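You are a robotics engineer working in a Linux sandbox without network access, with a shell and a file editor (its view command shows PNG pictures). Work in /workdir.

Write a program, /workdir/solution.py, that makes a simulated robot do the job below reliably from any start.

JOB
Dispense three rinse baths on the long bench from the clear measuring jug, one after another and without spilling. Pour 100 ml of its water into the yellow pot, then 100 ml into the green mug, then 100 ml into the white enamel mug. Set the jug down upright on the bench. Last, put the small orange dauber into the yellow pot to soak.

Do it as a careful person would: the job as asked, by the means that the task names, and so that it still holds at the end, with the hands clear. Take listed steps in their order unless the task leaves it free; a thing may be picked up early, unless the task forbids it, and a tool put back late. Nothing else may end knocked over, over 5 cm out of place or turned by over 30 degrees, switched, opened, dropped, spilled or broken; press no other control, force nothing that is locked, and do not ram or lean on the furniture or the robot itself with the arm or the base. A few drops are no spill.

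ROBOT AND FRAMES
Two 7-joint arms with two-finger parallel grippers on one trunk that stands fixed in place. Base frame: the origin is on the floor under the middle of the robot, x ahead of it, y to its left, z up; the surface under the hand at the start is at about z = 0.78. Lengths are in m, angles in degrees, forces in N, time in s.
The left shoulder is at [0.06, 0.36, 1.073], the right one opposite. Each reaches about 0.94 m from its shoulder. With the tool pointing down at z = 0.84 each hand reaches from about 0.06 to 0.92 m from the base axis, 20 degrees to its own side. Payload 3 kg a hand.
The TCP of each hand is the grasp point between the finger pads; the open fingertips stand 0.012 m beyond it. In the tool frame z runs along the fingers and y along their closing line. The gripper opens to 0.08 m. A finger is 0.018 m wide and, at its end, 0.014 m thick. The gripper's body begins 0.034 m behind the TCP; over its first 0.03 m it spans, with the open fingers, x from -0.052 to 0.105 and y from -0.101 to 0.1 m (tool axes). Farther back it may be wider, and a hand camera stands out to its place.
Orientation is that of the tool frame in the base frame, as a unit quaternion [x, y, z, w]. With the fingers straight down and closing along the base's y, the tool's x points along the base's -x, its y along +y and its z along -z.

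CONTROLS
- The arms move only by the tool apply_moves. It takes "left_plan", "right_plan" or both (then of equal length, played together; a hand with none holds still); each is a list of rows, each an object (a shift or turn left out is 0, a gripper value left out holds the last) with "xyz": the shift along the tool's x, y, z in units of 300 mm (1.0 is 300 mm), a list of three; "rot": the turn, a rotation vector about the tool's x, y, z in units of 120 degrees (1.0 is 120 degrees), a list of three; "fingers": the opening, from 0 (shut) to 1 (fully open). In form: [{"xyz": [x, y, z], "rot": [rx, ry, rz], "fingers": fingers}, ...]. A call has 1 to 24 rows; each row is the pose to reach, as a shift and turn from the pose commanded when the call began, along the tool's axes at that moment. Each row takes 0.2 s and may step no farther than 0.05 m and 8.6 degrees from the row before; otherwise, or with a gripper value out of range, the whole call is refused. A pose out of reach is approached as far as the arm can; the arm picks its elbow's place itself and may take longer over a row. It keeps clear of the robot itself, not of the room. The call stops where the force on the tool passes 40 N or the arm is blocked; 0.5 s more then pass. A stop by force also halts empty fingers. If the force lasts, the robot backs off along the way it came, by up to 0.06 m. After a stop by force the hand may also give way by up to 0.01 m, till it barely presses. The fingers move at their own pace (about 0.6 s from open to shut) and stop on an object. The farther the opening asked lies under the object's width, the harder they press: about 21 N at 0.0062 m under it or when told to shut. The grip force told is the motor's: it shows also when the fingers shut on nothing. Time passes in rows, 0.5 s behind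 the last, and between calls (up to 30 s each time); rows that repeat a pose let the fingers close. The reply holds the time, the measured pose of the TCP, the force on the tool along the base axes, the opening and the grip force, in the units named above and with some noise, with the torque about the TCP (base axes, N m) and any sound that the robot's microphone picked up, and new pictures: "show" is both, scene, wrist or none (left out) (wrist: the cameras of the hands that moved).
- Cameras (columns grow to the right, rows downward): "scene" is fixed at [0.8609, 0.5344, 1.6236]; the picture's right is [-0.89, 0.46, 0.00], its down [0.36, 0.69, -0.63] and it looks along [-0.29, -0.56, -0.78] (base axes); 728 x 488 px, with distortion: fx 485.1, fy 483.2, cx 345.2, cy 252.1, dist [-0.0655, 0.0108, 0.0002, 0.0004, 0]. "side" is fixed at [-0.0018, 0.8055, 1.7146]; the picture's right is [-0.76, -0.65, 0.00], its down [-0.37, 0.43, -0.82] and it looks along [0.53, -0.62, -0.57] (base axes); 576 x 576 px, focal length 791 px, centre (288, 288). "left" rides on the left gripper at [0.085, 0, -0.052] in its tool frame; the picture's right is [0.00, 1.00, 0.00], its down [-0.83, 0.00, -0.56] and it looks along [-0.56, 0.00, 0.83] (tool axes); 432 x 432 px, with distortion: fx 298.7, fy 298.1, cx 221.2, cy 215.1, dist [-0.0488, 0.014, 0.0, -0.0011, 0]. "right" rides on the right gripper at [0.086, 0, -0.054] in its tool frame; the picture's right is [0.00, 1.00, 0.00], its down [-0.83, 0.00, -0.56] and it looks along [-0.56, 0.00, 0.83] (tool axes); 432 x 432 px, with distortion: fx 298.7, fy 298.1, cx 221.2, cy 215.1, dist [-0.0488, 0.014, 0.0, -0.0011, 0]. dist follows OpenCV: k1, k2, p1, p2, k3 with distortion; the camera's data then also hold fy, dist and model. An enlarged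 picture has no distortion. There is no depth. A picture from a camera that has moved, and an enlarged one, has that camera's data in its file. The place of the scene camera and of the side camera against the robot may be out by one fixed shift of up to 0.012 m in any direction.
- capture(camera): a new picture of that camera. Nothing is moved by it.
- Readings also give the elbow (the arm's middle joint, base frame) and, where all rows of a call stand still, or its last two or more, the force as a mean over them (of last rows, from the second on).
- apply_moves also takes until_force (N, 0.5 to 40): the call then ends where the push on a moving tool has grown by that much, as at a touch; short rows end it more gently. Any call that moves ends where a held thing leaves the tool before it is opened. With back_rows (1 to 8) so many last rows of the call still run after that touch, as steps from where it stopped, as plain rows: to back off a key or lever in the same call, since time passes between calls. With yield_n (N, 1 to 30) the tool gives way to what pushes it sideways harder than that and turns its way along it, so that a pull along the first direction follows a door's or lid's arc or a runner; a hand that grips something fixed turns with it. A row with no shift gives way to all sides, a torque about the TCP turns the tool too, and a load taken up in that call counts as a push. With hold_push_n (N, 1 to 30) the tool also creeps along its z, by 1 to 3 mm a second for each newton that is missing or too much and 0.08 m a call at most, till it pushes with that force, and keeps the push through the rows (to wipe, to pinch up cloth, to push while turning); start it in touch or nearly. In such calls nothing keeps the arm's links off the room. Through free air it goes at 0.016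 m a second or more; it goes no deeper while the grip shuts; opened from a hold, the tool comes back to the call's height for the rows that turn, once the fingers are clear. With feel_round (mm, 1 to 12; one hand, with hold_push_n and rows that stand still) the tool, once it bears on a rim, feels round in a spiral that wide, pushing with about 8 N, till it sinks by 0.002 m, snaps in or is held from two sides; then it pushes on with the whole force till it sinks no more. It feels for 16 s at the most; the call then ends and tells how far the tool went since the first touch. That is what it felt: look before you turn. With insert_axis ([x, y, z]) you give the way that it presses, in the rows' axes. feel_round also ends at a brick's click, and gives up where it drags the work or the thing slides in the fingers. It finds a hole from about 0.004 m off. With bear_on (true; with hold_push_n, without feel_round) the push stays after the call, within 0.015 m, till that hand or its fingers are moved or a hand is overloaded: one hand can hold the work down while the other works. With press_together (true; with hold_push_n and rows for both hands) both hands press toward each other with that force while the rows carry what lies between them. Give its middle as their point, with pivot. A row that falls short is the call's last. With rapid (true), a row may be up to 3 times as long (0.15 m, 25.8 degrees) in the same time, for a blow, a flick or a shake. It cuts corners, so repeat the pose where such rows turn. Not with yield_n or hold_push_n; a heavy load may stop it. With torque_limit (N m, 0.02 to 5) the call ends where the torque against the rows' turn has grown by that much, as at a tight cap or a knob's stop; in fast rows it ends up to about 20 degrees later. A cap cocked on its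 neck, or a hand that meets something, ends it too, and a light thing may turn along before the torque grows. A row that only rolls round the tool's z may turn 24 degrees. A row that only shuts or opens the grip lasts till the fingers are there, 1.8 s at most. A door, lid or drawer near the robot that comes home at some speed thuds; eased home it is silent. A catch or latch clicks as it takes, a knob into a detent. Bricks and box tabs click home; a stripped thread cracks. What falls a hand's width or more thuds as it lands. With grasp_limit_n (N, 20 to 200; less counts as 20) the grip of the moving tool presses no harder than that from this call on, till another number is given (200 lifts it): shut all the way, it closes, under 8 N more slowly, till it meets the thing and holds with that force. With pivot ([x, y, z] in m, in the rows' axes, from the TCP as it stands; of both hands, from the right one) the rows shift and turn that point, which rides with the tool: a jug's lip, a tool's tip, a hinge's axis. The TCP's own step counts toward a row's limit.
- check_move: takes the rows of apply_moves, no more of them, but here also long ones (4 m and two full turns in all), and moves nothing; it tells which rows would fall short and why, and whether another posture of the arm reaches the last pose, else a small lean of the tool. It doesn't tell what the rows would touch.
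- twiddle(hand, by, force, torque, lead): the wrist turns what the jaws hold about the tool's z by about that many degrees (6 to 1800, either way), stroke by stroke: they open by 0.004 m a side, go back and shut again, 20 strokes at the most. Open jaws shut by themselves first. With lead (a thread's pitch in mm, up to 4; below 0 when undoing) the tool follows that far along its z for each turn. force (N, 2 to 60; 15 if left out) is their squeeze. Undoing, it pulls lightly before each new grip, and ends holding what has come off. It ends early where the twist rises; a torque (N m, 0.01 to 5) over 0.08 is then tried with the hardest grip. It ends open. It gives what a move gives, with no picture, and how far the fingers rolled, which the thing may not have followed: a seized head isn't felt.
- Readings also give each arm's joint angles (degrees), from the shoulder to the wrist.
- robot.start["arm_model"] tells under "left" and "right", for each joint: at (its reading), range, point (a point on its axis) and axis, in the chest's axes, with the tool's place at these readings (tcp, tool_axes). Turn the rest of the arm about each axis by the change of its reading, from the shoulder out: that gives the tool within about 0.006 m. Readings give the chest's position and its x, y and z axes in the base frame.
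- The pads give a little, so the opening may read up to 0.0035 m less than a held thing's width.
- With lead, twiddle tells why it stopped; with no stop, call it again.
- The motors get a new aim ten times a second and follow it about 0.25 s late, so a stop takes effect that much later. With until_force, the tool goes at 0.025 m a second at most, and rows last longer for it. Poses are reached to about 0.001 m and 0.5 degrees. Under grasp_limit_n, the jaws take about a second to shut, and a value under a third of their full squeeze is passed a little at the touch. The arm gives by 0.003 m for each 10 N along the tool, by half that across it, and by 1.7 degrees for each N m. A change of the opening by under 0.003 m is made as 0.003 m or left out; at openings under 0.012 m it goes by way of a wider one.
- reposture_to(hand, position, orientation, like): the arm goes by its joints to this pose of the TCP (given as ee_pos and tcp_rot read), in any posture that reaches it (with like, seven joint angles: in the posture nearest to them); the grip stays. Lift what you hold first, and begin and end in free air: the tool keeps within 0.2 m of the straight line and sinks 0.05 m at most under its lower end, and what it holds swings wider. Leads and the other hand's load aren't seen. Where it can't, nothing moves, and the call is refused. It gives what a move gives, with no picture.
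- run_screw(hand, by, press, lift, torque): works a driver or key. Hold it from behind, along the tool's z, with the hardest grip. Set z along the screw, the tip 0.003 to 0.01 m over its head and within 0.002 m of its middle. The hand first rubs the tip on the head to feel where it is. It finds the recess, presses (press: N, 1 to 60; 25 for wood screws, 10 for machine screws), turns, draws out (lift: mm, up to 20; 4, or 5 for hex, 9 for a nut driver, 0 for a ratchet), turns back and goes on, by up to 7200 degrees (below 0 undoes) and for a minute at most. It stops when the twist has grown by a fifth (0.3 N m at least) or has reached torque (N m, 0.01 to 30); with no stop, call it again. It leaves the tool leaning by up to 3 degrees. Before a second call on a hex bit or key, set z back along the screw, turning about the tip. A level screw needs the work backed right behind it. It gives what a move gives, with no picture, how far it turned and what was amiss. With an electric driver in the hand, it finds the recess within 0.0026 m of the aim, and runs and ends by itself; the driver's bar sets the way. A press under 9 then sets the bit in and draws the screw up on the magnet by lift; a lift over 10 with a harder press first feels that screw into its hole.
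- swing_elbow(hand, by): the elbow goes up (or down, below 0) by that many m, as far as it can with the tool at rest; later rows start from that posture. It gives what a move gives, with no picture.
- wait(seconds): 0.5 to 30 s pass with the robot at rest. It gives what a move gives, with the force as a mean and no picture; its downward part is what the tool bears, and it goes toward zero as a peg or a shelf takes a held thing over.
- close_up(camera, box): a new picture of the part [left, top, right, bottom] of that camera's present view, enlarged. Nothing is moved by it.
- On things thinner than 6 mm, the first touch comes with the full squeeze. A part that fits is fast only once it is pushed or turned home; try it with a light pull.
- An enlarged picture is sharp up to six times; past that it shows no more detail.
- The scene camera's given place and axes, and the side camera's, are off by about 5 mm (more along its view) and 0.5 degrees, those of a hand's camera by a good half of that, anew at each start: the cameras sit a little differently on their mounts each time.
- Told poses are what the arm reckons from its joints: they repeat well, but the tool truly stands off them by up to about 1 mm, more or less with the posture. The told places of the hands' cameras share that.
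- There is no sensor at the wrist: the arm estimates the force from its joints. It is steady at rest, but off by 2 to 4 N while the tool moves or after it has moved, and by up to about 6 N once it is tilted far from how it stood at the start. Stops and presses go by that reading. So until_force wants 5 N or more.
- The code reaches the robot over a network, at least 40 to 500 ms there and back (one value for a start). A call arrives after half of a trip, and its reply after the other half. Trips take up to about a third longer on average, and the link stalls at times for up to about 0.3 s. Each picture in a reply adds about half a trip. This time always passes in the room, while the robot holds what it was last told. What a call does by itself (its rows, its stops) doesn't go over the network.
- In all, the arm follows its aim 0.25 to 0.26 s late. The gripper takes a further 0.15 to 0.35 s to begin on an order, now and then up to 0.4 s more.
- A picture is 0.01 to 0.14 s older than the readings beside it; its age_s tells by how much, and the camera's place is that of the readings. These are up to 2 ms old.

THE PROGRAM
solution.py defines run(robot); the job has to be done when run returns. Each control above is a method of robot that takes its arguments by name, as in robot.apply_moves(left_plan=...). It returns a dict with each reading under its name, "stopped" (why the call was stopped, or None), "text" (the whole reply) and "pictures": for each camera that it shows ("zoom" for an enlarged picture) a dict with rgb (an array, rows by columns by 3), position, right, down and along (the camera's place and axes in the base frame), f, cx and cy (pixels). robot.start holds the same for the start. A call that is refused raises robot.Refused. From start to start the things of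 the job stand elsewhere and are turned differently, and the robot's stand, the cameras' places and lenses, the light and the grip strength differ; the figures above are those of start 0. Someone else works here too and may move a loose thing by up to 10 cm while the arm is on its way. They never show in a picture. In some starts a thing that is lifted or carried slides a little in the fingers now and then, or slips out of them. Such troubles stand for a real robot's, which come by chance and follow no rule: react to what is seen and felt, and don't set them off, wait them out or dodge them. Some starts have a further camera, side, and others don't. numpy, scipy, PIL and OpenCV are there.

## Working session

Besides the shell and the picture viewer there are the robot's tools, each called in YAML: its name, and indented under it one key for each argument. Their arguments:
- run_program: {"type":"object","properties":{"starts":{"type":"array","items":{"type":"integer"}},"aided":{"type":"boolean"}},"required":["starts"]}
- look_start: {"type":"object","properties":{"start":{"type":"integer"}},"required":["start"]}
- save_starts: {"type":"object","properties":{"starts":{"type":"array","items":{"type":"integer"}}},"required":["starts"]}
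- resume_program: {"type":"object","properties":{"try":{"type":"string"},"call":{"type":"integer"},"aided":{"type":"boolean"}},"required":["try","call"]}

Start 0 reads:
clock: 0.0
left_ee_pos: [0.553, 0.2856, 1.148]
left_tcp_rot: [0.0, 1.0, 0.0, 0.0]
left_force: [0.0, 0.0, 0.0]
left_ft_torque: [0.0, 0.0, 0.0]
left_opening: 0.0799
left_grip_force: 0.0
left_joint angles: [6.2, -11.1, 2.2, 119.7, 0.4, 71.4, 8.2]
left_elbow: [0.08, 0.3549, 1.3992]
right_ee_pos: [0.6007, -0.1958, 1.1445]
right_tcp_rot: [0.0, 1.0, 0.0, 0.001]
right_force: [0.0, 0.0, 0.0]
right_ft_torque: [0.0, 0.0, 0.0]
right_opening: 0.0799
right_grip_force: 0.0
right_joint angles: [12.0, 0.6, 5.0, 106.9, -0.1, 72.4, 17.0]
right_elbow: [0.1419, -0.335, 1.3878]
chest position: [0.0001, 0.0001, 1.0728]
chest axes: [[1.0, 0.0, 0.0], [0.0, 1.0, 0.0], [0.0, 0.0, 1.0]]
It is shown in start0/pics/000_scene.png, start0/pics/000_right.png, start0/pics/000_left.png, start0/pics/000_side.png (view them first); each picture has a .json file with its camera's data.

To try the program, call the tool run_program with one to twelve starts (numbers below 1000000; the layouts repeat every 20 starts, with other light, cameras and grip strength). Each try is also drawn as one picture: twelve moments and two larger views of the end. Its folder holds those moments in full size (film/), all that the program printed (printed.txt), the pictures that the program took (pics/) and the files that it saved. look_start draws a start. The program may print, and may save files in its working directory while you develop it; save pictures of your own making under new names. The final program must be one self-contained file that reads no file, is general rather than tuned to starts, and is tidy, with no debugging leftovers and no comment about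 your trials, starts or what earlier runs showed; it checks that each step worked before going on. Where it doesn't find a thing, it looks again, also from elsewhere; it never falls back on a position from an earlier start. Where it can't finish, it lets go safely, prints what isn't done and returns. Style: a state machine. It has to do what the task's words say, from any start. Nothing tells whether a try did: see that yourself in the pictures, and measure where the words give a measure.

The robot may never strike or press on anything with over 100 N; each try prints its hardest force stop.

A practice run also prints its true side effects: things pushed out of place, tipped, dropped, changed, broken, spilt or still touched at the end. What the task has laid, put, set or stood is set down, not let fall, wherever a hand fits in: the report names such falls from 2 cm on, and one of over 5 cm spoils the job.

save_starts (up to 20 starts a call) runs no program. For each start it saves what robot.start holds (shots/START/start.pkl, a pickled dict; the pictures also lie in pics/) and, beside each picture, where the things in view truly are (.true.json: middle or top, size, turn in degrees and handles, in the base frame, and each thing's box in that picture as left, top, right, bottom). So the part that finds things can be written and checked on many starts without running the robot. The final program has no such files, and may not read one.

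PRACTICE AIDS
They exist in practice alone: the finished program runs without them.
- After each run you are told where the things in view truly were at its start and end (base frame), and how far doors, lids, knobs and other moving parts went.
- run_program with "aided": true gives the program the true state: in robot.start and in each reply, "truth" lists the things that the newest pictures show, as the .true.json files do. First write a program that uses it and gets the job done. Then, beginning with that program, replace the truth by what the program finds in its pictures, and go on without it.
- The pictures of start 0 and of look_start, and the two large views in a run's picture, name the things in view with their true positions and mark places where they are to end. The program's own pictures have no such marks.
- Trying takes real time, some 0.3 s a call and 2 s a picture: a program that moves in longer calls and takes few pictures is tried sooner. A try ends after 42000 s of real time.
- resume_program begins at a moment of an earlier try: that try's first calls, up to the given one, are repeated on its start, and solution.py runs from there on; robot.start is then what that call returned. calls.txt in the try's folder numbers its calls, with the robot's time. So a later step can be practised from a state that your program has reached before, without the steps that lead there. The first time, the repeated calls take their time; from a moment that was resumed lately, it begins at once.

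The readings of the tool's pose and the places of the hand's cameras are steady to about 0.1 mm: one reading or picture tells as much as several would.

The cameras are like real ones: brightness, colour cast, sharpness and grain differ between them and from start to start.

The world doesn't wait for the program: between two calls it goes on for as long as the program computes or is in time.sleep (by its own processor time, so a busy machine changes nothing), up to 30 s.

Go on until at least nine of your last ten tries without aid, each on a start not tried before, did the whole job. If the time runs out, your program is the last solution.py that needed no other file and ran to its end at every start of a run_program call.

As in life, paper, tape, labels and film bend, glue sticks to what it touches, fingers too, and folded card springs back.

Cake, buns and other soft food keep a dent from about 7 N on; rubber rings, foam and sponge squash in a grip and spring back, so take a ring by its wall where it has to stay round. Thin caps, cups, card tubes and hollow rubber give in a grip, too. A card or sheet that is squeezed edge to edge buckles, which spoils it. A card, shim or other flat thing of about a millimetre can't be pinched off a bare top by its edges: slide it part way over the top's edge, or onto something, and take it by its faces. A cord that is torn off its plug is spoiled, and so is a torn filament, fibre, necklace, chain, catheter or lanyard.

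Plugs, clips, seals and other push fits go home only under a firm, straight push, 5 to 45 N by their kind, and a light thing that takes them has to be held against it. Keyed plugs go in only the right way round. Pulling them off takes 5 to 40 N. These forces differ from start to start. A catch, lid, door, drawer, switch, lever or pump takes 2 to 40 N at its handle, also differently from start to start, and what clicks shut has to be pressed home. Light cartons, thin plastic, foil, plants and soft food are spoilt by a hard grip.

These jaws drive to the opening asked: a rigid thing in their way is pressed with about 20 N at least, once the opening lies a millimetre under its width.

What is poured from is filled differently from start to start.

```bash
cd /workdir; ls -laR . | head -50; cat start0/pics/*.json; nproc; python3 -V; python3 -c "import cv2, scipy, numpy; print(cv2.__version__, scipy.__version__, numpy.__version__)"; pip list 2>/dev/null
```

```text
.:
total 16
drwxr-xr-x  4 agent agent 4096 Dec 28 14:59 .
drwxr-xr-x 22 root  root  4096 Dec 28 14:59 ..
drwxr-xr-x  2 agent agent 4096 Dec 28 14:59 pics
drwxr-xr-x  3 agent agent 4096 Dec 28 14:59 start0

./pics:
total 8
drwxr-xr-x 2 agent agent 4096 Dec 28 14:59 .
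drwxr-xr-x 4 agent agent 4096 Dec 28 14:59 ..

./start0:
total 12
drwxr-xr-x 3 agent agent 4096 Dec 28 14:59 .
drwxr-xr-x 4 agent agent 4096 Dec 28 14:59 ..
drwxr-xr-x 2 agent agent 4096 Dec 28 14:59 pics

./start0/pics:
total 1492
drwxr-xr-x 2 agent agent   4096 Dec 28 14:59 .
drwxr-xr-x 3 agent agent   4096 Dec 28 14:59 ..
-rw-r--r-- 1 agent agent    271 Jan  1  1970 000_left.json
-rw-r--r-- 1 agent agent 212433 Jan  1  1970 000_left.png
-rw-r--r-- 1 agent agent    269 Jan  1  1970 000_right.json
-rw-r--r-- 1 agent agent 257827 Jan  1  1970 000_right.png
-rw-r--r-- 1 agent agent    275 Jan  1  1970 000_scene.json
-rw-r--r-- 1 agent agent 555181 Jan  1  1970 000_scene.png
-rw-r--r-- 1 agent agent    199 Jan  1  1970 000_side.json
-rw-r--r-- 1 agent agent 471882 Jan  1  1970 000_side.png
{"position": [0.4679, 0.2855, 1.1993], "right": [0.0011, 1.0, -0.0008], "down": [0.827, -0.0004, 0.5622], "along": [0.5622, -0.0013, -0.8271], "f": 298.7, "cx": 221.2, "cy": 215.1, "fy": 298.1, "dist": [-0.0488, 0.014, 0.0, -0.0011, 0], "model": "radial", "age_s": 0.132}{"position": [0.5143, -0.1961, 1.198], "right": [0.0007, 1.0, -0.0011], "down": [0.8264, 0.0001, 0.563], "along": [0.563, -0.0013, -0.8264], "f": 298.7, "cx": 221.2, "cy": 215.1, "fy": 298.1, "dist": [-0.0488, 0.014, 0.0, -0.0011, 0], "model": "radial", "age_s": 0.128}{"position": [0.8609, 0.5344, 1.6236], "right": [-0.886, 0.4638, 0.0], "down": [0.3606, 0.6889, -0.6288], "along": [-0.2916, -0.5571, -0.7775], "f": 485.1, "cx": 345.2, "cy": 252.1, "fy": 483.2, "dist": [-0.0655, 0.0108, 0.0002, 0.0004, 0], "model": "radial", "age_s": 0.112}{"position": [-0.0018, 0.8055, 1.7146], "right": [-0.7591, -0.651, 0.0], "down": [-0.3718, 0.4335, -0.8209], "along": [0.5344, -0.6231, -0.5711], "f": 791.3, "cx": 288.0, "cy": 288.0, "age_s":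 0.106}2
Python 3.13.15
4.12.0 1.16.1 2.3.5
```

View /workdir/start0/pics/000_scene.png

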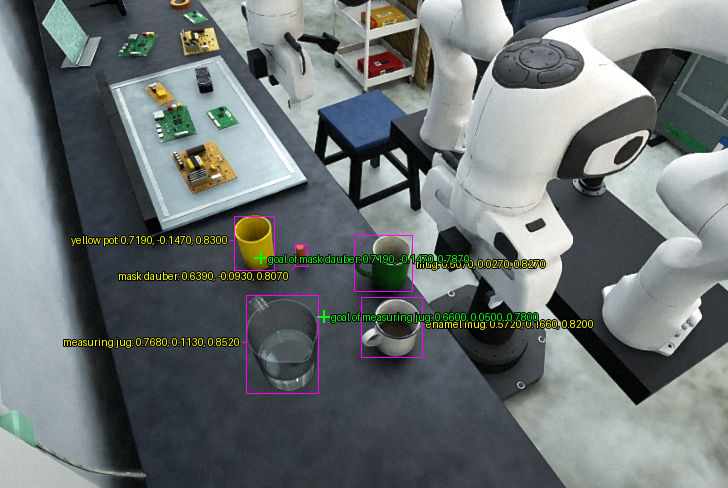

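View /workdir/start0/pics/000_right.png

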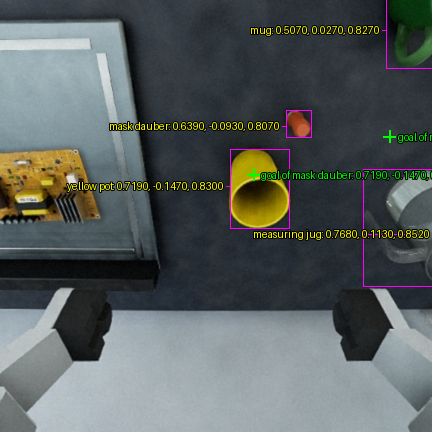

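View /workdir/start0/pics/000_left.png

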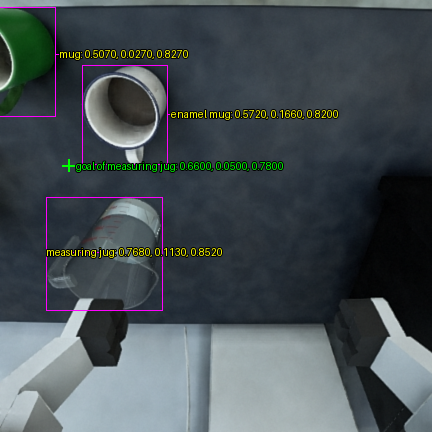

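View /workdir/start0/pics/000_side.png

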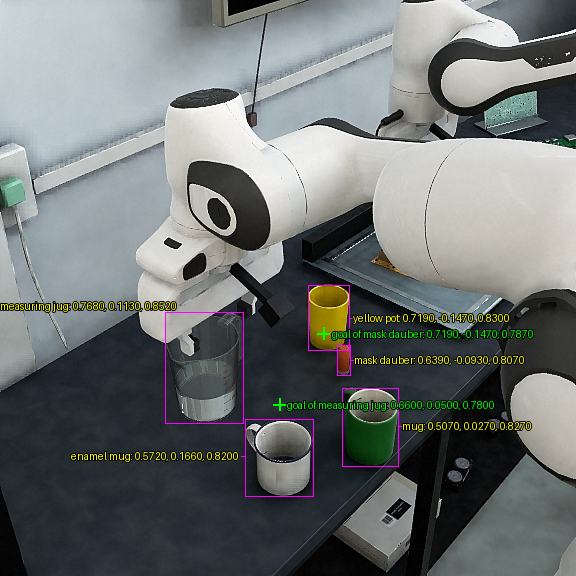

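save_starts:
  starts: [0,1,2,3,4,5,6,7,8,9,10,11,12,13,14,15,16,17,18,19]

```text
shots/0: start.pkl, pics/000_scene.true.json, pics/000_right.true.json, pics/000_left.true.json, pics/000_side.true.json
shots/1: start.pkl, pics/000_scene.true.json, pics/000_right.true.json, pics/000_left.true.json, pics/000_side.true.json
shots/2: start.pkl, pics/000_scene.true.json, pics/000_right.true.json, pics/000_left.true.json, pics/000_side.true.json
shots/3: start.pkl, pics/000_scene.true.json, pics/000_right.true.json, pics/000_left.true.json, pics/000_side.true.json
shots/4: start.pkl, pics/000_scene.true.json, pics/000_right.true.json, pics/000_left.true.json, pics/000_side.true.json
shots/5: start.pkl, pics/000_scene.true.json, pics/000_right.true.json, pics/000_left.true.json, pics/000_side.true.json
shots/6: start.pkl, pics/000_scene.true.json, pics/000_right.true.json, pics/000_left.true.json, pics/000_side.true.json
shots/7: start.pkl, pics/000_scene.true.json, pics/000_right.true.json, pics/000_left.true.json, pics/000_side.true.json
shots/8: start.pkl, pics/000_scene.true.json, pics/000_right.true.json, pics/000_left.true.json, pics/000_side.true.json
shots/9: start.pkl, pics/000_scene.true.json, pics/000_right.true.json, pics/000_left.true.json, pics/000_side.true.json
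shots/10: start.pkl, pics/000_scene.true.json, pics/000_right.true.json, pics/000_left.true.json, pics/000_side.true.json
shots/11: start.pkl, pics/000_scene.true.json, pics/000_right.true.json, pics/000_left.true.json, pics/000_side.true.json
shots/12: start.pkl, pics/000_scene.true.json, pics/000_right.true.json, pics/000_left.true.json, pics/000_side.true.json
shots/13: start.pkl, pics/000_scene.true.json, pics/000_right.true.json, pics/000_left.true.json, pics/000_side.true.json
shots/14: start.pkl, pics/000_scene.true.json, pics/000_right.true.json, pics/000_left.true.json, pics/000_side.true.json
shots/15: start.pkl, pics/000_scene.true.json, pics/000_right.true.json, pics/000_left.true.json, pics/000_side.true.json
shots/16: start.pkl, pics/000_scene.true.json, pics/000_right.true.json, pics/000_left.true.json, pics/000_side.true.json
shots/17: start.pkl, pics/000_scene.true.json, pics/000_right.true.json, pics/000_left.true.json, pics/000_side.true.json
shots/18: start.pkl, pics/000_scene.true.json, pics/000_right.true.json, pics/000_left.true.json, pics/000_side.true.json
shots/19: start.pkl, pics/000_scene.true.json, pics/000_right.true.json, pics/000_left.true.json, pics/000_side.true.json
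```

```bash
cd /workdir; ls -R shots/0; cat shots/0/pics/000_scene.true.json; echo; python3 -c "
import pickle
s=pickle.load(open('shots/0/start.pkl','rb'))
for k,v in s.items():
    if k=='pictures':
        for c,p in v.items(): print(c,{a:(b.shape if a=='rgb' else b) for a,b in p.items()})
    else: print(k,':',v)
"; free -g
```

```text
shots/0:
pics
start.pkl

shots/0/pics:
000_left.json
000_left.png
000_left.true.json
000_right.json
000_right.png
000_right.true.json
000_scene.json
000_scene.png
000_scene.true.json
000_side.json
000_side.png
000_side.true.json
{"time_s": 0.0, "things": [{"name": "measuring jug", "centre": [0.768, 0.113, 0.852], "size": [0.173, 0.12, 0.145], "yaw": -80.0, "tilt": 0, "foot_top_z": [0.78, 0.925], "handles": [[0.781, 0.033, 0.86]], "box": [246, 295, 318, 393]}, {"name": "yellow pot", "centre": [0.719, -0.147, 0.83], "size": [0.076, 0.074, 0.1], "yaw": 74.0, "tilt": 0, "foot_top_z": [0.78, 0.88], "box": [234, 216, 274, 270]}, {"name": "mug", "centre": [0.507, 0.027, 0.827], "size": [0.116, 0.078, 0.095], "yaw": -19.0, "tilt": 0, "foot_top_z": [0.78, 0.875], "handles": [[0.558, 0.01, 0.835]], "box": [354, 235, 412, 291]}, {"name": "enamel mug", "centre": [0.572, 0.166, 0.82], "size": [0.118, 0.086, 0.08], "yaw": 1.0, "tilt": 0, "foot_top_z": [0.78, 0.86], "handles": [[0.629, 0.167, 0.831]], "box": [361, 297, 422, 357]}, {"name": "long bench top", "top": [0.66, 0.05, 0.78], "size": [0.36, 0.4], "yaw": -180.0}, {"name": "mask dauber", "centre": [0.639, -0.093, 0.807], "size": [0.024, 0.023, 0.054], "yaw": -153.0, "tilt": 0, "foot_top_z": [0.78, 0.834], "box": [295, 244, 307, 266]}]}
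stopped : None
text : clock: 0.0
left_ee_pos: [0.553, 0.2856, 1.148]
left_tcp_rot: [0.0, 1.0, 0.0, 0.0]
left_force: [0.0, 0.0, 0.0]
left_ft_torque: [0.0, 0.0, 0.0]
left_opening: 0.0799
left_grip_force: 0.0
left_joint angles: [6.2, -11.1, 2.2, 119.7, 0.4, 71.4, 8.2]
left_elbow: [0.08, 0.3549, 1.3992]
right_ee_pos: [0.6007, -0.1958, 1.1445]
right_tcp_rot: [0.0, 1.0, 0.0, 0.001]
right_force: [0.0, 0.0, 0.0]
right_ft_torque: [0.0, 0.0, 0.0]
right_opening: 0.0799
right_grip_force: 0.0
right_joint angles: [12.0, 0.6, 5.0, 106.9, -0.1, 72.4, 17.0]
right_elbow: [0.1419, -0.335, 1.3878]
chest position: [0.0001, 0.0001, 1.0728]
chest axes: [[1.0, 0.0, 0.0], [0.0, 1.0, 0.0], [0.0, 0.0, 1.0]]
clock : 0.0
left_ee_pos : [0.553, 0.2856, 1.148]
left_tcp_rot : [0.0, 1.0, 0.0, 0.0]
left_force : [0.0, 0.0, 0.0]
left_ft_torque : [0.0, 0.0, 0.0]
left_opening : 0.0799
left_grip_force : 0.0
left_joint angles : [6.2, -11.1, 2.2, 119.7, 0.4, 71.4, 8.2]
left_elbow : [0.08, 0.3549, 1.3992]
right_ee_pos : [0.6007, -0.1958, 1.1445]
right_tcp_rot : [0.0, 1.0, 0.0, 0.001]
right_force : [0.0, 0.0, 0.0]
right_ft_torque : [0.0, 0.0, 0.0]
right_opening : 0.0799
right_grip_force : 0.0
right_joint angles : [12.0, 0.6, 5.0, 106.9, -0.1, 72.4, 17.0]
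right_elbow : [0.1419, -0.335, 1.3878]
chest position : [0.0001, 0.0001, 1.0728]
chest axes : [[1.0, 0.0, 0.0], [0.0, 1.0, 0.0], [0.0, 0.0, 1.0]]
scene {'position': array([0.8609, 0.5344, 1.6236]), 'right': array([-0.886 ,  0.4638,  0.    ]), 'down': array([ 0.3606,  0.6889, -0.6288]), 'along': array([-0.2916, -0.5571, -0.7775]), 'f': 485.1, 'cx': 345.2, 'cy': 252.1, 'fy': 483.2, 'dist': array([-0.0655,  0.0108,  0.0002,  0.0004,  0.    ]), 'model': 'radial', 'age_s': 0.112, 'rgb': (488, 728, 3)}
right {'position': array([ 0.5143, -0.1961,  1.198 ]), 'right': array([ 7.0e-04,  1.0e+00, -1.1e-03]), 'down': array([8.264e-01, 1.000e-04, 5.630e-01]), 'along': array([ 0.563 , -0.0013, -0.8264]), 'f': 298.7, 'cx': 221.2, 'cy': 215.1, 'fy': 298.1, 'dist': array([-0.0488,  0.014 ,  0.    , -0.0011,  0.    ]), 'model': 'radial', 'age_s': 0.128, 'rgb': (432, 432, 3)}
left {'position': array([0.4679, 0.2855, 1.1993]), 'right': array([ 1.1e-03,  1.0e+00, -8.0e-04]), 'down': array([ 8.270e-01, -4.000e-04,  5.622e-01]), 'along': array([ 0.5622, -0.0013, -0.8271]), 'f': 298.7, 'cx': 221.2, 'cy': 215.1, 'fy': 298.1, 'dist': array([-0.0488,  0.014 ,  0.    , -0.0011,  0.    ]), 'model': 'radial', 'age_s': 0.132, 'rgb': (432, 432, 3)}
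side {'position': array([-0.0018,  0.8055,  1.7146]), 'right': array([-0.7591, -0.651 ,  0.    ]), 'down': array([-0.3718,  0.4335, -0.8209]), 'along': array([ 0.5344, -0.6231, -0.5711]), 'f': 791.3, 'cx': 288.0, 'cy': 288.0, 'age_s': 0.106, 'rgb': (576, 576, 3)}
arm_model : {'left': {'at': [6.2, -11.1, 2.21, 119.65, 0.43, 71.45, 8.2], 'range': [[-164.0, 164.0], [-99.0, 99.0], [-164.0, 164.0], [6.0, 174.0], [-164.0, 164.0], [-33.0, 179.0], [-209.0, 119.0]], 'point': [[0.06, 0.36, 0.0], [0.06, 0.36, 0.0], [-0.0005, 0.3666, 0.3101], [0.0796, 0.3547, 0.326], [0.4658, 0.2982, 0.282], [0.4658, 0.2982, 0.282], [0.5529, 0.2857, 0.175]], 'axis': [[0.0, 0.0, -1.0], [0.108, 0.9942, 0.0], [0.1915, -0.0208, -0.9813], [0.1454, 0.9893, 0.0074], [-0.9383, 0.1355, 0.3182], [0.1431, 0.9897, 0.0003], [0.0, -0.0003, 1.0]], 'slides': [False, False, False, False, False, False, False], 'tcp': [0.5529, 0.2857, 0.075], 'tool_axes': [[-1.0, 0.0004, 0.0], [0.0004, 1.0, 0.0003], [0.0, 0.0003, -1.0]]}, 'right': {'at': [11.95, 0.61, 4.97, 106.89, -0.08, 72.45, 16.95], 'range': [[-164.0, 164.0], [-99.0, 99.0], [-164.0, 164.0], [6.0, 174.0], [-164.0, 164.0], [-33.0, 179.0], [-209.0, 119.0]], 'point': [[0.06, -0.36, 0.0], [0.06, -0.36, 0.0], [0.0633, -0.3593, 0.316], [0.1422, -0.3353, 0.3151], [0.5163, -0.2214, 0.2783], [0.5163, -0.2214, 0.2783], [0.6006, -0.1958, 0.1714]], 'axis': [[0.0, 0.0, 1.0], [-0.2071, 0.9783, 0.0], [0.0105, 0.0022, 0.9999], [-0.2911, 0.9567, 0.0009], [0.9124, 0.2779, -0.3007], [-0.2915, 0.9566, -0.0003], [0.001, 0.0, -1.0]], 'slides': [False, False, False, False, False, False, False], 'tcp': [0.6007, -0.1958, 0.0714], 'tool_axes': [[-1.0, 0.0002, -0.001], [0.0002, 1.0, 0.0], [0.001, 0.0, -1.0]]}}
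               total        used        free      shared  buff/cache   available
Mem:               3           0           3           0           0           3
Swap:              0           0           0
```

```bash
cd /workdir; mkdir -p dev; cat > dev/summ.py <<'E'
import json,glob,pickle,sys
import numpy as np
for s in map(int,sys.argv[1:]):
    st=pickle.load(open(f'shots/{s}/start.pkl','rb'))
    T={}
    for f in glob.glob(f'shots/{s}/pics/*.true.json'):
        for t in json.load(open(f))['things']: T[t['name']]=t
    print('start',s,list(st['pictures']),'L',st['left_ee_pos'],'R',st['right_ee_pos'],'chest',st['chest position'],'scene',st['pictures']['scene']['position'])
    for n,t in sorted(T.items()):
        print('    ',n,t.get('centre',t.get('top')),t['size'],t['yaw'],t.get('foot_top_z'),t.get('handles'))
E
python3 dev/summ.py $(seq 0 19)
python3 -c "
from PIL import Image
for g in range(5):
    W=Image.new('RGB',(728*2,488*2))
    for i in range(4):
        W.paste(Image.open(f'shots/{g*4+i}/pics/000_scene.png'),((i%2)*728,(i//2)*488))
    W.save(f'dev/scene{g}.png')
"
```

```text
start 0 ['scene', 'right', 'left', 'side'] L [0.553, 0.2856, 1.148] R [0.6007, -0.1958, 1.1445] chest [0.0001, 0.0001, 1.0728] scene [0.8609 0.5344 1.6236]
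     enamel mug [0.572, 0.166, 0.82] [0.118, 0.086, 0.08] 1.0 [0.78, 0.86] [[0.629, 0.167, 0.831]]
     long bench top [0.66, 0.05, 0.78] [0.36, 0.4] -180.0 None None
     mask dauber [0.639, -0.093, 0.807] [0.024, 0.023, 0.054] -153.0 [0.78, 0.834] None
     measuring jug [0.768, 0.113, 0.852] [0.173, 0.12, 0.145] -80.0 [0.78, 0.925] [[0.781, 0.033, 0.86]]
     mug [0.507, 0.027, 0.827] [0.116, 0.078, 0.095] -19.0 [0.78, 0.875] [[0.558, 0.01, 0.835]]
     yellow pot [0.719, -0.147, 0.83] [0.076, 0.074, 0.1] 74.0 [0.78, 0.88] None
start 1 ['scene', 'right', 'left', 'side'] L [0.5976, 0.2059, 1.2102] R [0.545, -0.3335, 1.113] chest [-0.0001, -0.0002, 1.0729] scene [0.826  0.4209 1.5826]
     enamel mug [0.554, 0.148, 0.82] [0.118, 0.086, 0.08] -51.0 [0.78, 0.86] [[0.59, 0.104, 0.831]]
     long bench top [0.56, -0.05, 0.78] [0.36, 0.4] 180.0 None None
     mask dauber [0.472, -0.102, 0.807] [0.024, 0.023, 0.054] 120.0 [0.78, 0.834] None
     measuring jug [0.738, 0.084, 0.852] [0.173, 0.12, 0.145] -1.0 [0.78, 0.925] [[0.818, 0.082, 0.86]]
     mug [0.667, -0.092, 0.827] [0.116, 0.078, 0.095] 124.0 [0.78, 0.875] [[0.637, -0.048, 0.835]]
     power board [0.64, -0.58, 0.813] [0.17, 0.12, 0.027] -87.0 [0.8, 0.827] None
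     yellow pot [0.484, -0.199, 0.83] [0.076, 0.074, 0.1] -54.0 [0.78, 0.88] None
start 2 ['scene', 'right', 'left', 'side'] L [0.5885, 0.2289, 1.219] R [0.5778, -0.3608, 1.1442] chest [-0.0, -0.0, 1.0729] scene [ 0.8377 -0.5542  1.6728]
     enamel mug [0.511, 0.071, 0.82] [0.118, 0.086, 0.08] -64.0 [0.78, 0.86] [[0.535, 0.019, 0.831]]
     long bench top [0.66, 0.0, 0.78] [0.36, 0.4] -180.0 None None
     mask dauber [0.577, -0.098, 0.807] [0.024, 0.023, 0.054] -80.0 [0.78, 0.834] None
     measuring jug [0.83, -0.098, 0.852] [0.173, 0.12, 0.145] -13.0 [0.78, 0.925] [[0.908, -0.117, 0.86]]
     mug [0.694, 0.084, 0.827] [0.116, 0.078, 0.095] -3.0 [0.78, 0.875] [[0.747, 0.082, 0.835]]
     power board [0.74, -0.53, 0.813] [0.17, 0.12, 0.027] -87.0 [0.8, 0.827] None
     yellow pot [0.582, -0.29, 0.83] [0.076, 0.074, 0.1] -175.0 [0.78, 0.88] None
start 3 ['scene', 'right', 'left', 'side'] L [0.5557, 0.2691, 1.1616] R [0.5113, -0.1818, 1.1127] chest [0.0, -0.0001, 1.0731] scene [0.8132 0.5803 1.5945]
     enamel mug [0.463, 0.24, 0.82] [0.118, 0.086, 0.08] -141.0 [0.78, 0.86] [[0.42, 0.204, 0.831]]
     long bench top [0.61, 0.05, 0.78] [0.36, 0.4] -180.0 None None
     mask dauber [0.723, 0.054, 0.807] [0.024, 0.023, 0.054] -32.0 [0.78, 0.834] None
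     measuring jug [0.724, 0.238, 0.852] [0.173, 0.12, 0.145] 15.0 [0.78, 0.925] [[0.802, 0.259, 0.86]]
     mug [0.45, -0.107, 0.827] [0.116, 0.078, 0.095] 166.0 [0.78, 0.875] [[0.398, -0.094, 0.835]]
     yellow pot [0.68, -0.04, 0.83] [0.076, 0.074, 0.1] -2.0 [0.78, 0.88] None
start 4 ['scene', 'right', 'left', 'side'] L [0.4817, 0.218, 1.1638] R [0.5271, -0.2212, 1.1466] chest [0.0, -0.0001, 1.0731] scene [ 0.8644 -0.5318  1.5393]
     enamel mug [0.685, 0.198, 0.82] [0.118, 0.086, 0.08] 176.0 [0.78, 0.86] [[0.628, 0.201, 0.831]]
     long bench top [0.66, 0.0, 0.78] [0.36, 0.4] 180.0 None None
     mask dauber [0.57, -0.172, 0.807] [0.024, 0.023, 0.054] 146.0 [0.78, 0.834] None
     measuring jug [0.798, -0.02, 0.852] [0.173, 0.12, 0.145] -10.0 [0.78, 0.925] [[0.878, -0.034, 0.86]]
     mug [0.507, 0.031, 0.827] [0.116, 0.078, 0.095] -15.0 [0.78, 0.875] [[0.559, 0.017, 0.835]]
     yellow pot [0.666, -0.167, 0.83] [0.076, 0.074, 0.1] 103.0 [0.78, 0.88] None
start 5 ['scene', 'right', 'left', 'side'] L [0.643, 0.2704, 1.2117] R [0.5086, -0.2631, 1.1959] chest [0.0, -0.0, 1.0731] scene [0.5327 0.8792 1.8289]
     enamel mug [0.335, 0.167, 0.82] [0.118, 0.086, 0.08] -166.0 [0.78, 0.86] [[0.279, 0.153, 0.831]]
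     long bench top [0.46, 0.05, 0.78] [0.36, 0.4] 180.0 None None
     mask dauber [0.623, -0.094, 0.807] [0.024, 0.023, 0.054] -103.0 [0.78, 0.834] None
     measuring jug [0.59, 0.036, 0.852] [0.173, 0.12, 0.145] -99.0 [0.78, 0.925] [[0.577, -0.043, 0.86]]
     mug [0.417, -0.024, 0.827] [0.116, 0.078, 0.095] 64.0 [0.78, 0.875] [[0.441, 0.024, 0.835]]
     power board [0.54, -0.48, 0.813] [0.17, 0.12, 0.027] -87.0 [0.8, 0.827] None
     yellow pot [0.372, -0.16, 0.83] [0.076, 0.074, 0.1] -143.0 [0.78, 0.88] None
start 6 ['scene', 'right', 'left', 'side'] L [0.6077, 0.1806, 1.1679] R [0.6006, -0.3497, 1.1868] chest [0.0001, 0.0, 1.073] scene [0.3247 0.5823 1.5504]
     enamel mug [0.539, 0.184, 0.82] [0.118, 0.086, 0.08] 35.0 [0.78, 0.86] [[0.586, 0.217, 0.831]]
     long bench top [0.66, 0.0, 0.78] [0.36, 0.4] 180.0 None None
     mask dauber [0.633, -0.039, 0.807] [0.024, 0.023, 0.054] -9.0 [0.78, 0.834] None
     measuring jug [0.75, 0.101, 0.852] [0.173, 0.12, 0.145] 151.0 [0.78, 0.925] [[0.68, 0.139, 0.86]]
     mug [0.499, -0.037, 0.827] [0.116, 0.078, 0.095] 87.0 [0.78, 0.875] [[0.501, 0.016, 0.835]]
     power board [0.74, -0.53, 0.813] [0.17, 0.12, 0.027] -87.0 [0.8, 0.827] None
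     yellow pot [0.623, -0.196, 0.83] [0.076, 0.074, 0.1] 120.0 [0.78, 0.88] None
start 7 ['scene', 'right', 'left', 'side'] L [0.6293, 0.2754, 1.1937] R [0.594, -0.2368, 1.1165] chest [0.0001, -0.0, 1.073] scene [ 0.8748 -0.4851  1.6131]
     enamel mug [0.58, 0.207, 0.82] [0.118, 0.086, 0.08] -76.0 [0.78, 0.86] [[0.593, 0.152, 0.831]]
     long bench top [0.66, 0.05, 0.78] [0.36, 0.4] -180.0 None None
     mask dauber [0.622, -0.078, 0.807] [0.024, 0.023, 0.054] -51.0 [0.78, 0.834] None
     measuring jug [0.78, -0.026, 0.852] [0.173, 0.12, 0.145] -137.0 [0.78, 0.925] [[0.721, -0.08, 0.86]]
     mug [0.568, 0.027, 0.827] [0.116, 0.078, 0.095] 68.0 [0.78, 0.875] [[0.587, 0.077, 0.835]]
     power board [0.74, -0.48, 0.813] [0.17, 0.12, 0.027] -87.0 [0.8, 0.827] None
     yellow pot [0.569, -0.182, 0.83] [0.076, 0.074, 0.1] -106.0 [0.78, 0.88] None
start 8 ['scene', 'right', 'left', 'side'] L [0.5722, 0.3198, 1.1443] R [0.641, -0.238, 1.1921] chest [-0.0002, -0.0, 1.0729] scene [0.83   0.6112 1.6356]
     enamel mug [0.567, 0.212, 0.82] [0.118, 0.086, 0.08] 147.0 [0.78, 0.86] [[0.52, 0.242, 0.831]]
     long bench top [0.66, 0.05, 0.78] [0.36, 0.4] 180.0 None None
     mask dauber [0.703, -0.053, 0.807] [0.024, 0.023, 0.054] 158.0 [0.78, 0.834] None
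     measuring jug [0.817, 0.266, 0.852] [0.173, 0.12, 0.145] 68.0 [0.78, 0.925] [[0.847, 0.341, 0.86]]
     mug [0.833, 0.066, 0.827] [0.116, 0.078, 0.095] -56.0 [0.78, 0.875] [[0.863, 0.022, 0.835]]
     yellow pot [0.656, -0.202, 0.83] [0.076, 0.074, 0.1] -12.0 [0.78, 0.88] None
start 9 ['scene', 'right', 'left', 'side'] L [0.6723, 0.1842, 1.2] R [0.5171, -0.2434, 1.1756] chest [0.0001, 0.0001, 1.073] scene [0.2906 0.6307 1.4654]
     enamel mug [0.55, 0.208, 0.82] [0.118, 0.086, 0.08] -127.0 [0.78, 0.86] [[0.516, 0.163, 0.831]]
     long bench top [0.66, 0.05, 0.78] [0.36, 0.4] -180.0 None None
     mask dauber [0.836, -0.105, 0.807] [0.024, 0.023, 0.054] -155.0 [0.78, 0.834] None
     measuring jug [0.812, 0.105, 0.852] [0.173, 0.12, 0.145] 33.0 [0.78, 0.925] [[0.879, 0.149, 0.86]]
     mug [0.51, -0.069, 0.827] [0.116, 0.078, 0.095] 174.0 [0.78, 0.875] [[0.457, -0.064, 0.835]]
     yellow pot [0.758, -0.224, 0.83] [0.076, 0.074, 0.1] -48.0 [0.78, 0.88] None
start 10 ['scene', 'right', 'left', 'side'] L [0.5245, 0.2744, 1.1803] R [0.595, -0.2514, 1.2029] chest [0.0, 0.0002, 1.0731] scene [ 0.8506 -0.5052  1.645 ]
     enamel mug [0.502, 0.179, 0.82] [0.118, 0.086, 0.08] -8.0 [0.78, 0.86] [[0.558, 0.172, 0.831]]
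     long bench top [0.66, 0.05, 0.78] [0.36, 0.4] -180.0 None None
     mask dauber [0.632, -0.073, 0.807] [0.024, 0.023, 0.054] 47.0 [0.78, 0.834] None
     measuring jug [0.764, 0.107, 0.852] [0.173, 0.12, 0.145] -74.0 [0.78, 0.925] [[0.786, 0.03, 0.86]]
     mug [0.605, 0.012, 0.827] [0.116, 0.078, 0.095] -6.0 [0.78, 0.875] [[0.658, 0.006, 0.835]]
     yellow pot [0.67, -0.162, 0.83] [0.076, 0.074, 0.1] -45.0 [0.78, 0.88] None
start 11 ['scene', 'right', 'left', 'side'] L [0.6157, 0.2395, 1.1394] R [0.4402, -0.273, 1.2201] chest [0.0001, -0.0001, 1.0731] scene [ 0.8336 -1.0387  1.5904]
     enamel mug [0.536, 0.232, 0.82] [0.118, 0.086, 0.08] 171.0 [0.78, 0.86] [[0.48, 0.241, 0.831]]
     long bench top [0.66, 0.05, 0.78] [0.36, 0.4] 180.0 None None
     mask dauber [0.695, -0.128, 0.807] [0.024, 0.023, 0.054] 157.0 [0.78, 0.834] None
     measuring jug [0.832, -0.062, 0.852] [0.173, 0.12, 0.145] 68.0 [0.78, 0.925] [[0.862, 0.013, 0.86]]
     mug [0.517, 0.078, 0.827] [0.116, 0.078, 0.095] 113.0 [0.78, 0.875] [[0.496, 0.127, 0.835]]
     yellow pot [0.595, -0.242, 0.83] [0.076, 0.074, 0.1] -31.0 [0.78, 0.88] None
start 12 ['scene', 'right', 'left', 'side'] L [0.501, 0.1989, 1.1344] R [0.4823, -0.2506, 1.1848] chest [-0.0, -0.0, 1.073] scene [ 0.9245 -0.8581  1.7453]
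     enamel mug [0.678, 0.139, 0.82] [0.118, 0.086, 0.08] -104.0 [0.78, 0.86] [[0.665, 0.084, 0.831]]
     long bench top [0.71, 0.0, 0.78] [0.36, 0.4] 180.0 None None
     mask dauber [0.614, -0.201, 0.807] [0.024, 0.023, 0.054] 77.0 [0.78, 0.834] None
     measuring jug [0.853, 0.205, 0.852] [0.173, 0.12, 0.145] 49.0 [0.78, 0.925] [[0.906, 0.265, 0.86]]
     mug [0.575, -0.093, 0.827] [0.116, 0.078, 0.095] 67.0 [0.78, 0.875] [[0.596, -0.043, 0.835]]
     yellow pot [0.77, -0.049, 0.83] [0.076, 0.074, 0.1] 150.0 [0.78, 0.88] None
start 13 ['scene', 'right', 'left', 'side'] L [0.5347, 0.2101, 1.134] R [0.5221, -0.1966, 1.1456] chest [-0.0001, -0.0, 1.0728] scene [ 0.8265 -0.676   1.4892]
     enamel mug [0.5, 0.193, 0.82] [0.118, 0.086, 0.08] 100.0 [0.78, 0.86] [[0.491, 0.249, 0.831]]
     long bench top [0.66, 0.05, 0.78] [0.36, 0.4] -180.0 None None
     mask dauber [0.619, -0.05, 0.807] [0.024, 0.023, 0.054] 92.0 [0.78, 0.834] None
     measuring jug [0.802, 0.116, 0.852] [0.173, 0.12, 0.145] 104.0 [0.78, 0.925] [[0.783, 0.194, 0.86]]
     mug [0.513, -0.03, 0.827] [0.116, 0.078, 0.095] -105.0 [0.78, 0.875] [[0.499, -0.082, 0.835]]
     yellow pot [0.824, -0.217, 0.83] [0.076, 0.074, 0.1] -103.0 [0.78, 0.88] None
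start 14 ['scene', 'right', 'left', 'side'] L [0.5675, 0.2118, 1.1787] R [0.5072, -0.2203, 1.1647] chest [-0.0001, -0.0001, 1.073] scene [0.9228 0.7378 1.9001]
     enamel mug [0.572, 0.168, 0.82] [0.118, 0.086, 0.08] 30.0 [0.78, 0.86] [[0.621, 0.197, 0.831]]
     long bench top [0.66, 0.05, 0.78] [0.36, 0.4] -180.0 None None
     mask dauber [0.767, -0.153, 0.807] [0.024, 0.023, 0.054] -161.0 [0.78, 0.834] None
     measuring jug [0.781, 0.196, 0.852] [0.173, 0.12, 0.145] -137.0 [0.78, 0.925] [[0.722, 0.142, 0.86]]
     mug [0.681, -0.029, 0.827] [0.116, 0.078, 0.095] -1.0 [0.78, 0.875] [[0.734, -0.03, 0.835]]
     yellow pot [0.626, -0.167, 0.83] [0.076, 0.074, 0.1] 130.0 [0.78, 0.88] None
start 15 ['scene', 'right', 'left', 'side'] L [0.6433, 0.2631, 1.1598] R [0.5001, -0.2518, 1.1299] chest [-0.0, -0.0, 1.073] scene [0.9287 0.5935 1.5225]
     enamel mug [0.507, 0.206, 0.82] [0.118, 0.086, 0.08] 34.0 [0.78, 0.86] [[0.554, 0.238, 0.831]]
     long bench top [0.66, 0.05, 0.78] [0.36, 0.4] 180.0 None None
     mask dauber [0.819, -0.093, 0.807] [0.024, 0.023, 0.054] 5.0 [0.78, 0.834] None
     measuring jug [0.823, 0.1, 0.852] [0.173, 0.12, 0.145] -179.0 [0.78, 0.925] [[0.743, 0.099, 0.86]]
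     mug [0.561, -0.006, 0.827] [0.116, 0.078, 0.095] 129.0 [0.78, 0.875] [[0.527, 0.035, 0.835]]
     yellow pot [0.529, -0.218, 0.83] [0.076, 0.074, 0.1] -105.0 [0.78, 0.88] None
start 16 ['scene', 'right', 'left', 'side'] L [0.4722, 0.2267, 1.1311] R [0.4798, -0.1834, 1.1897] chest [0.0, 0.0, 1.073] scene [ 0.7705 -0.4732  1.6248]
     enamel mug [0.589, 0.182, 0.82] [0.118, 0.086, 0.08] 100.0 [0.78, 0.86] [[0.58, 0.238, 0.831]]
     long bench top [0.66, 0.05, 0.78] [0.36, 0.4] -180.0 None None
     mask dauber [0.682, 0.043, 0.807] [0.024, 0.023, 0.054] -89.0 [0.78, 0.834] None
     measuring jug [0.839, 0.174, 0.852] [0.173, 0.12, 0.145] 55.0 [0.78, 0.925] [[0.885, 0.24, 0.86]]
     mug [0.813, -0.029, 0.827] [0.116, 0.078, 0.095] -17.0 [0.78, 0.875] [[0.864, -0.045, 0.835]]
     yellow pot [0.599, -0.106, 0.83] [0.076, 0.074, 0.1] -72.0 [0.78, 0.88] None
start 17 ['scene', 'right', 'left', 'side'] L [0.5655, 0.1936, 1.1371] R [0.5982, -0.269, 1.1492] chest [-0.0001, 0.0, 1.073] scene [0.9136 0.5026 1.5706]
     enamel mug [0.51, 0.146, 0.82] [0.118, 0.086, 0.08] 172.0 [0.78, 0.86] [[0.454, 0.154, 0.831]]
     long bench top [0.61, 0.0, 0.78] [0.36, 0.4] 180.0 None None
     mask dauber [0.597, -0.185, 0.807] [0.024, 0.023, 0.054] 41.0 [0.78, 0.834] None
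     measuring jug [0.756, 0.165, 0.852] [0.173, 0.12, 0.145] -71.0 [0.78, 0.925] [[0.781, 0.089, 0.86]]
     mug [0.667, -0.035, 0.827] [0.116, 0.078, 0.095] -9.0 [0.78, 0.875] [[0.72, -0.044, 0.835]]
     power board [0.69, -0.53, 0.813] [0.17, 0.12, 0.027] -87.0 [0.8, 0.827] None
     yellow pot [0.511, -0.288, 0.83] [0.076, 0.074, 0.1] -50.0 [0.78, 0.88] None
start 18 ['scene', 'right', 'left', 'side'] L [0.4847, 0.241, 1.1891] R [0.6401, -0.2437, 1.1448] chest [0.0002, 0.0001, 1.0731] scene [0.7908 0.4606 1.6688]
     enamel mug [0.565, 0.156, 0.82] [0.118, 0.086, 0.08] -100.0 [0.78, 0.86] [[0.555, 0.1, 0.831]]
     long bench top [0.61, 0.05, 0.78] [0.36, 0.4] 180.0 None None
     mask dauber [0.552, -0.103, 0.807] [0.024, 0.023, 0.054] 70.0 [0.78, 0.834] None
     measuring jug [0.726, 0.108, 0.852] [0.173, 0.12, 0.145] -66.0 [0.78, 0.925] [[0.758, 0.035, 0.86]]
     mug [0.522, 0.004, 0.827] [0.116, 0.078, 0.095] 122.0 [0.78, 0.875] [[0.494, 0.049, 0.835]]
     power board [0.69, -0.48, 0.813] [0.17, 0.12, 0.027] -87.0 [0.8, 0.827] None
     yellow pot [0.629, -0.126, 0.83] [0.076, 0.074, 0.1] -75.0 [0.78, 0.88] None
start 19 ['scene', 'right', 'left', 'side'] L [0.5522, 0.2045, 1.1667] R [0.5483, -0.2573, 1.1563] chest [-0.0001, -0.0001, 1.073] scene [ 0.9069 -0.3875  1.674 ]
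     enamel mug [0.557, 0.216, 0.82] [0.118, 0.086, 0.08] -130.0 [0.78, 0.86] [[0.521, 0.172, 0.831]]
     long bench top [0.66, 0.05, 0.78] [0.36, 0.4] -180.0 None None
     mask dauber [0.764, -0.055, 0.807] [0.024, 0.023, 0.054] 51.0 [0.78, 0.834] None
     measuring jug [0.784, 0.116, 0.852] [0.173, 0.12, 0.145] 160.0 [0.78, 0.925] [[0.709, 0.144, 0.86]]
     mug [0.518, 0.053, 0.827] [0.116, 0.078, 0.095] -39.0 [0.78, 0.875] [[0.559, 0.019, 0.835]]
     yellow pot [0.664, -0.205, 0.83] [0.076, 0.074, 0.1] -41.0 [0.78, 0.88] None
```

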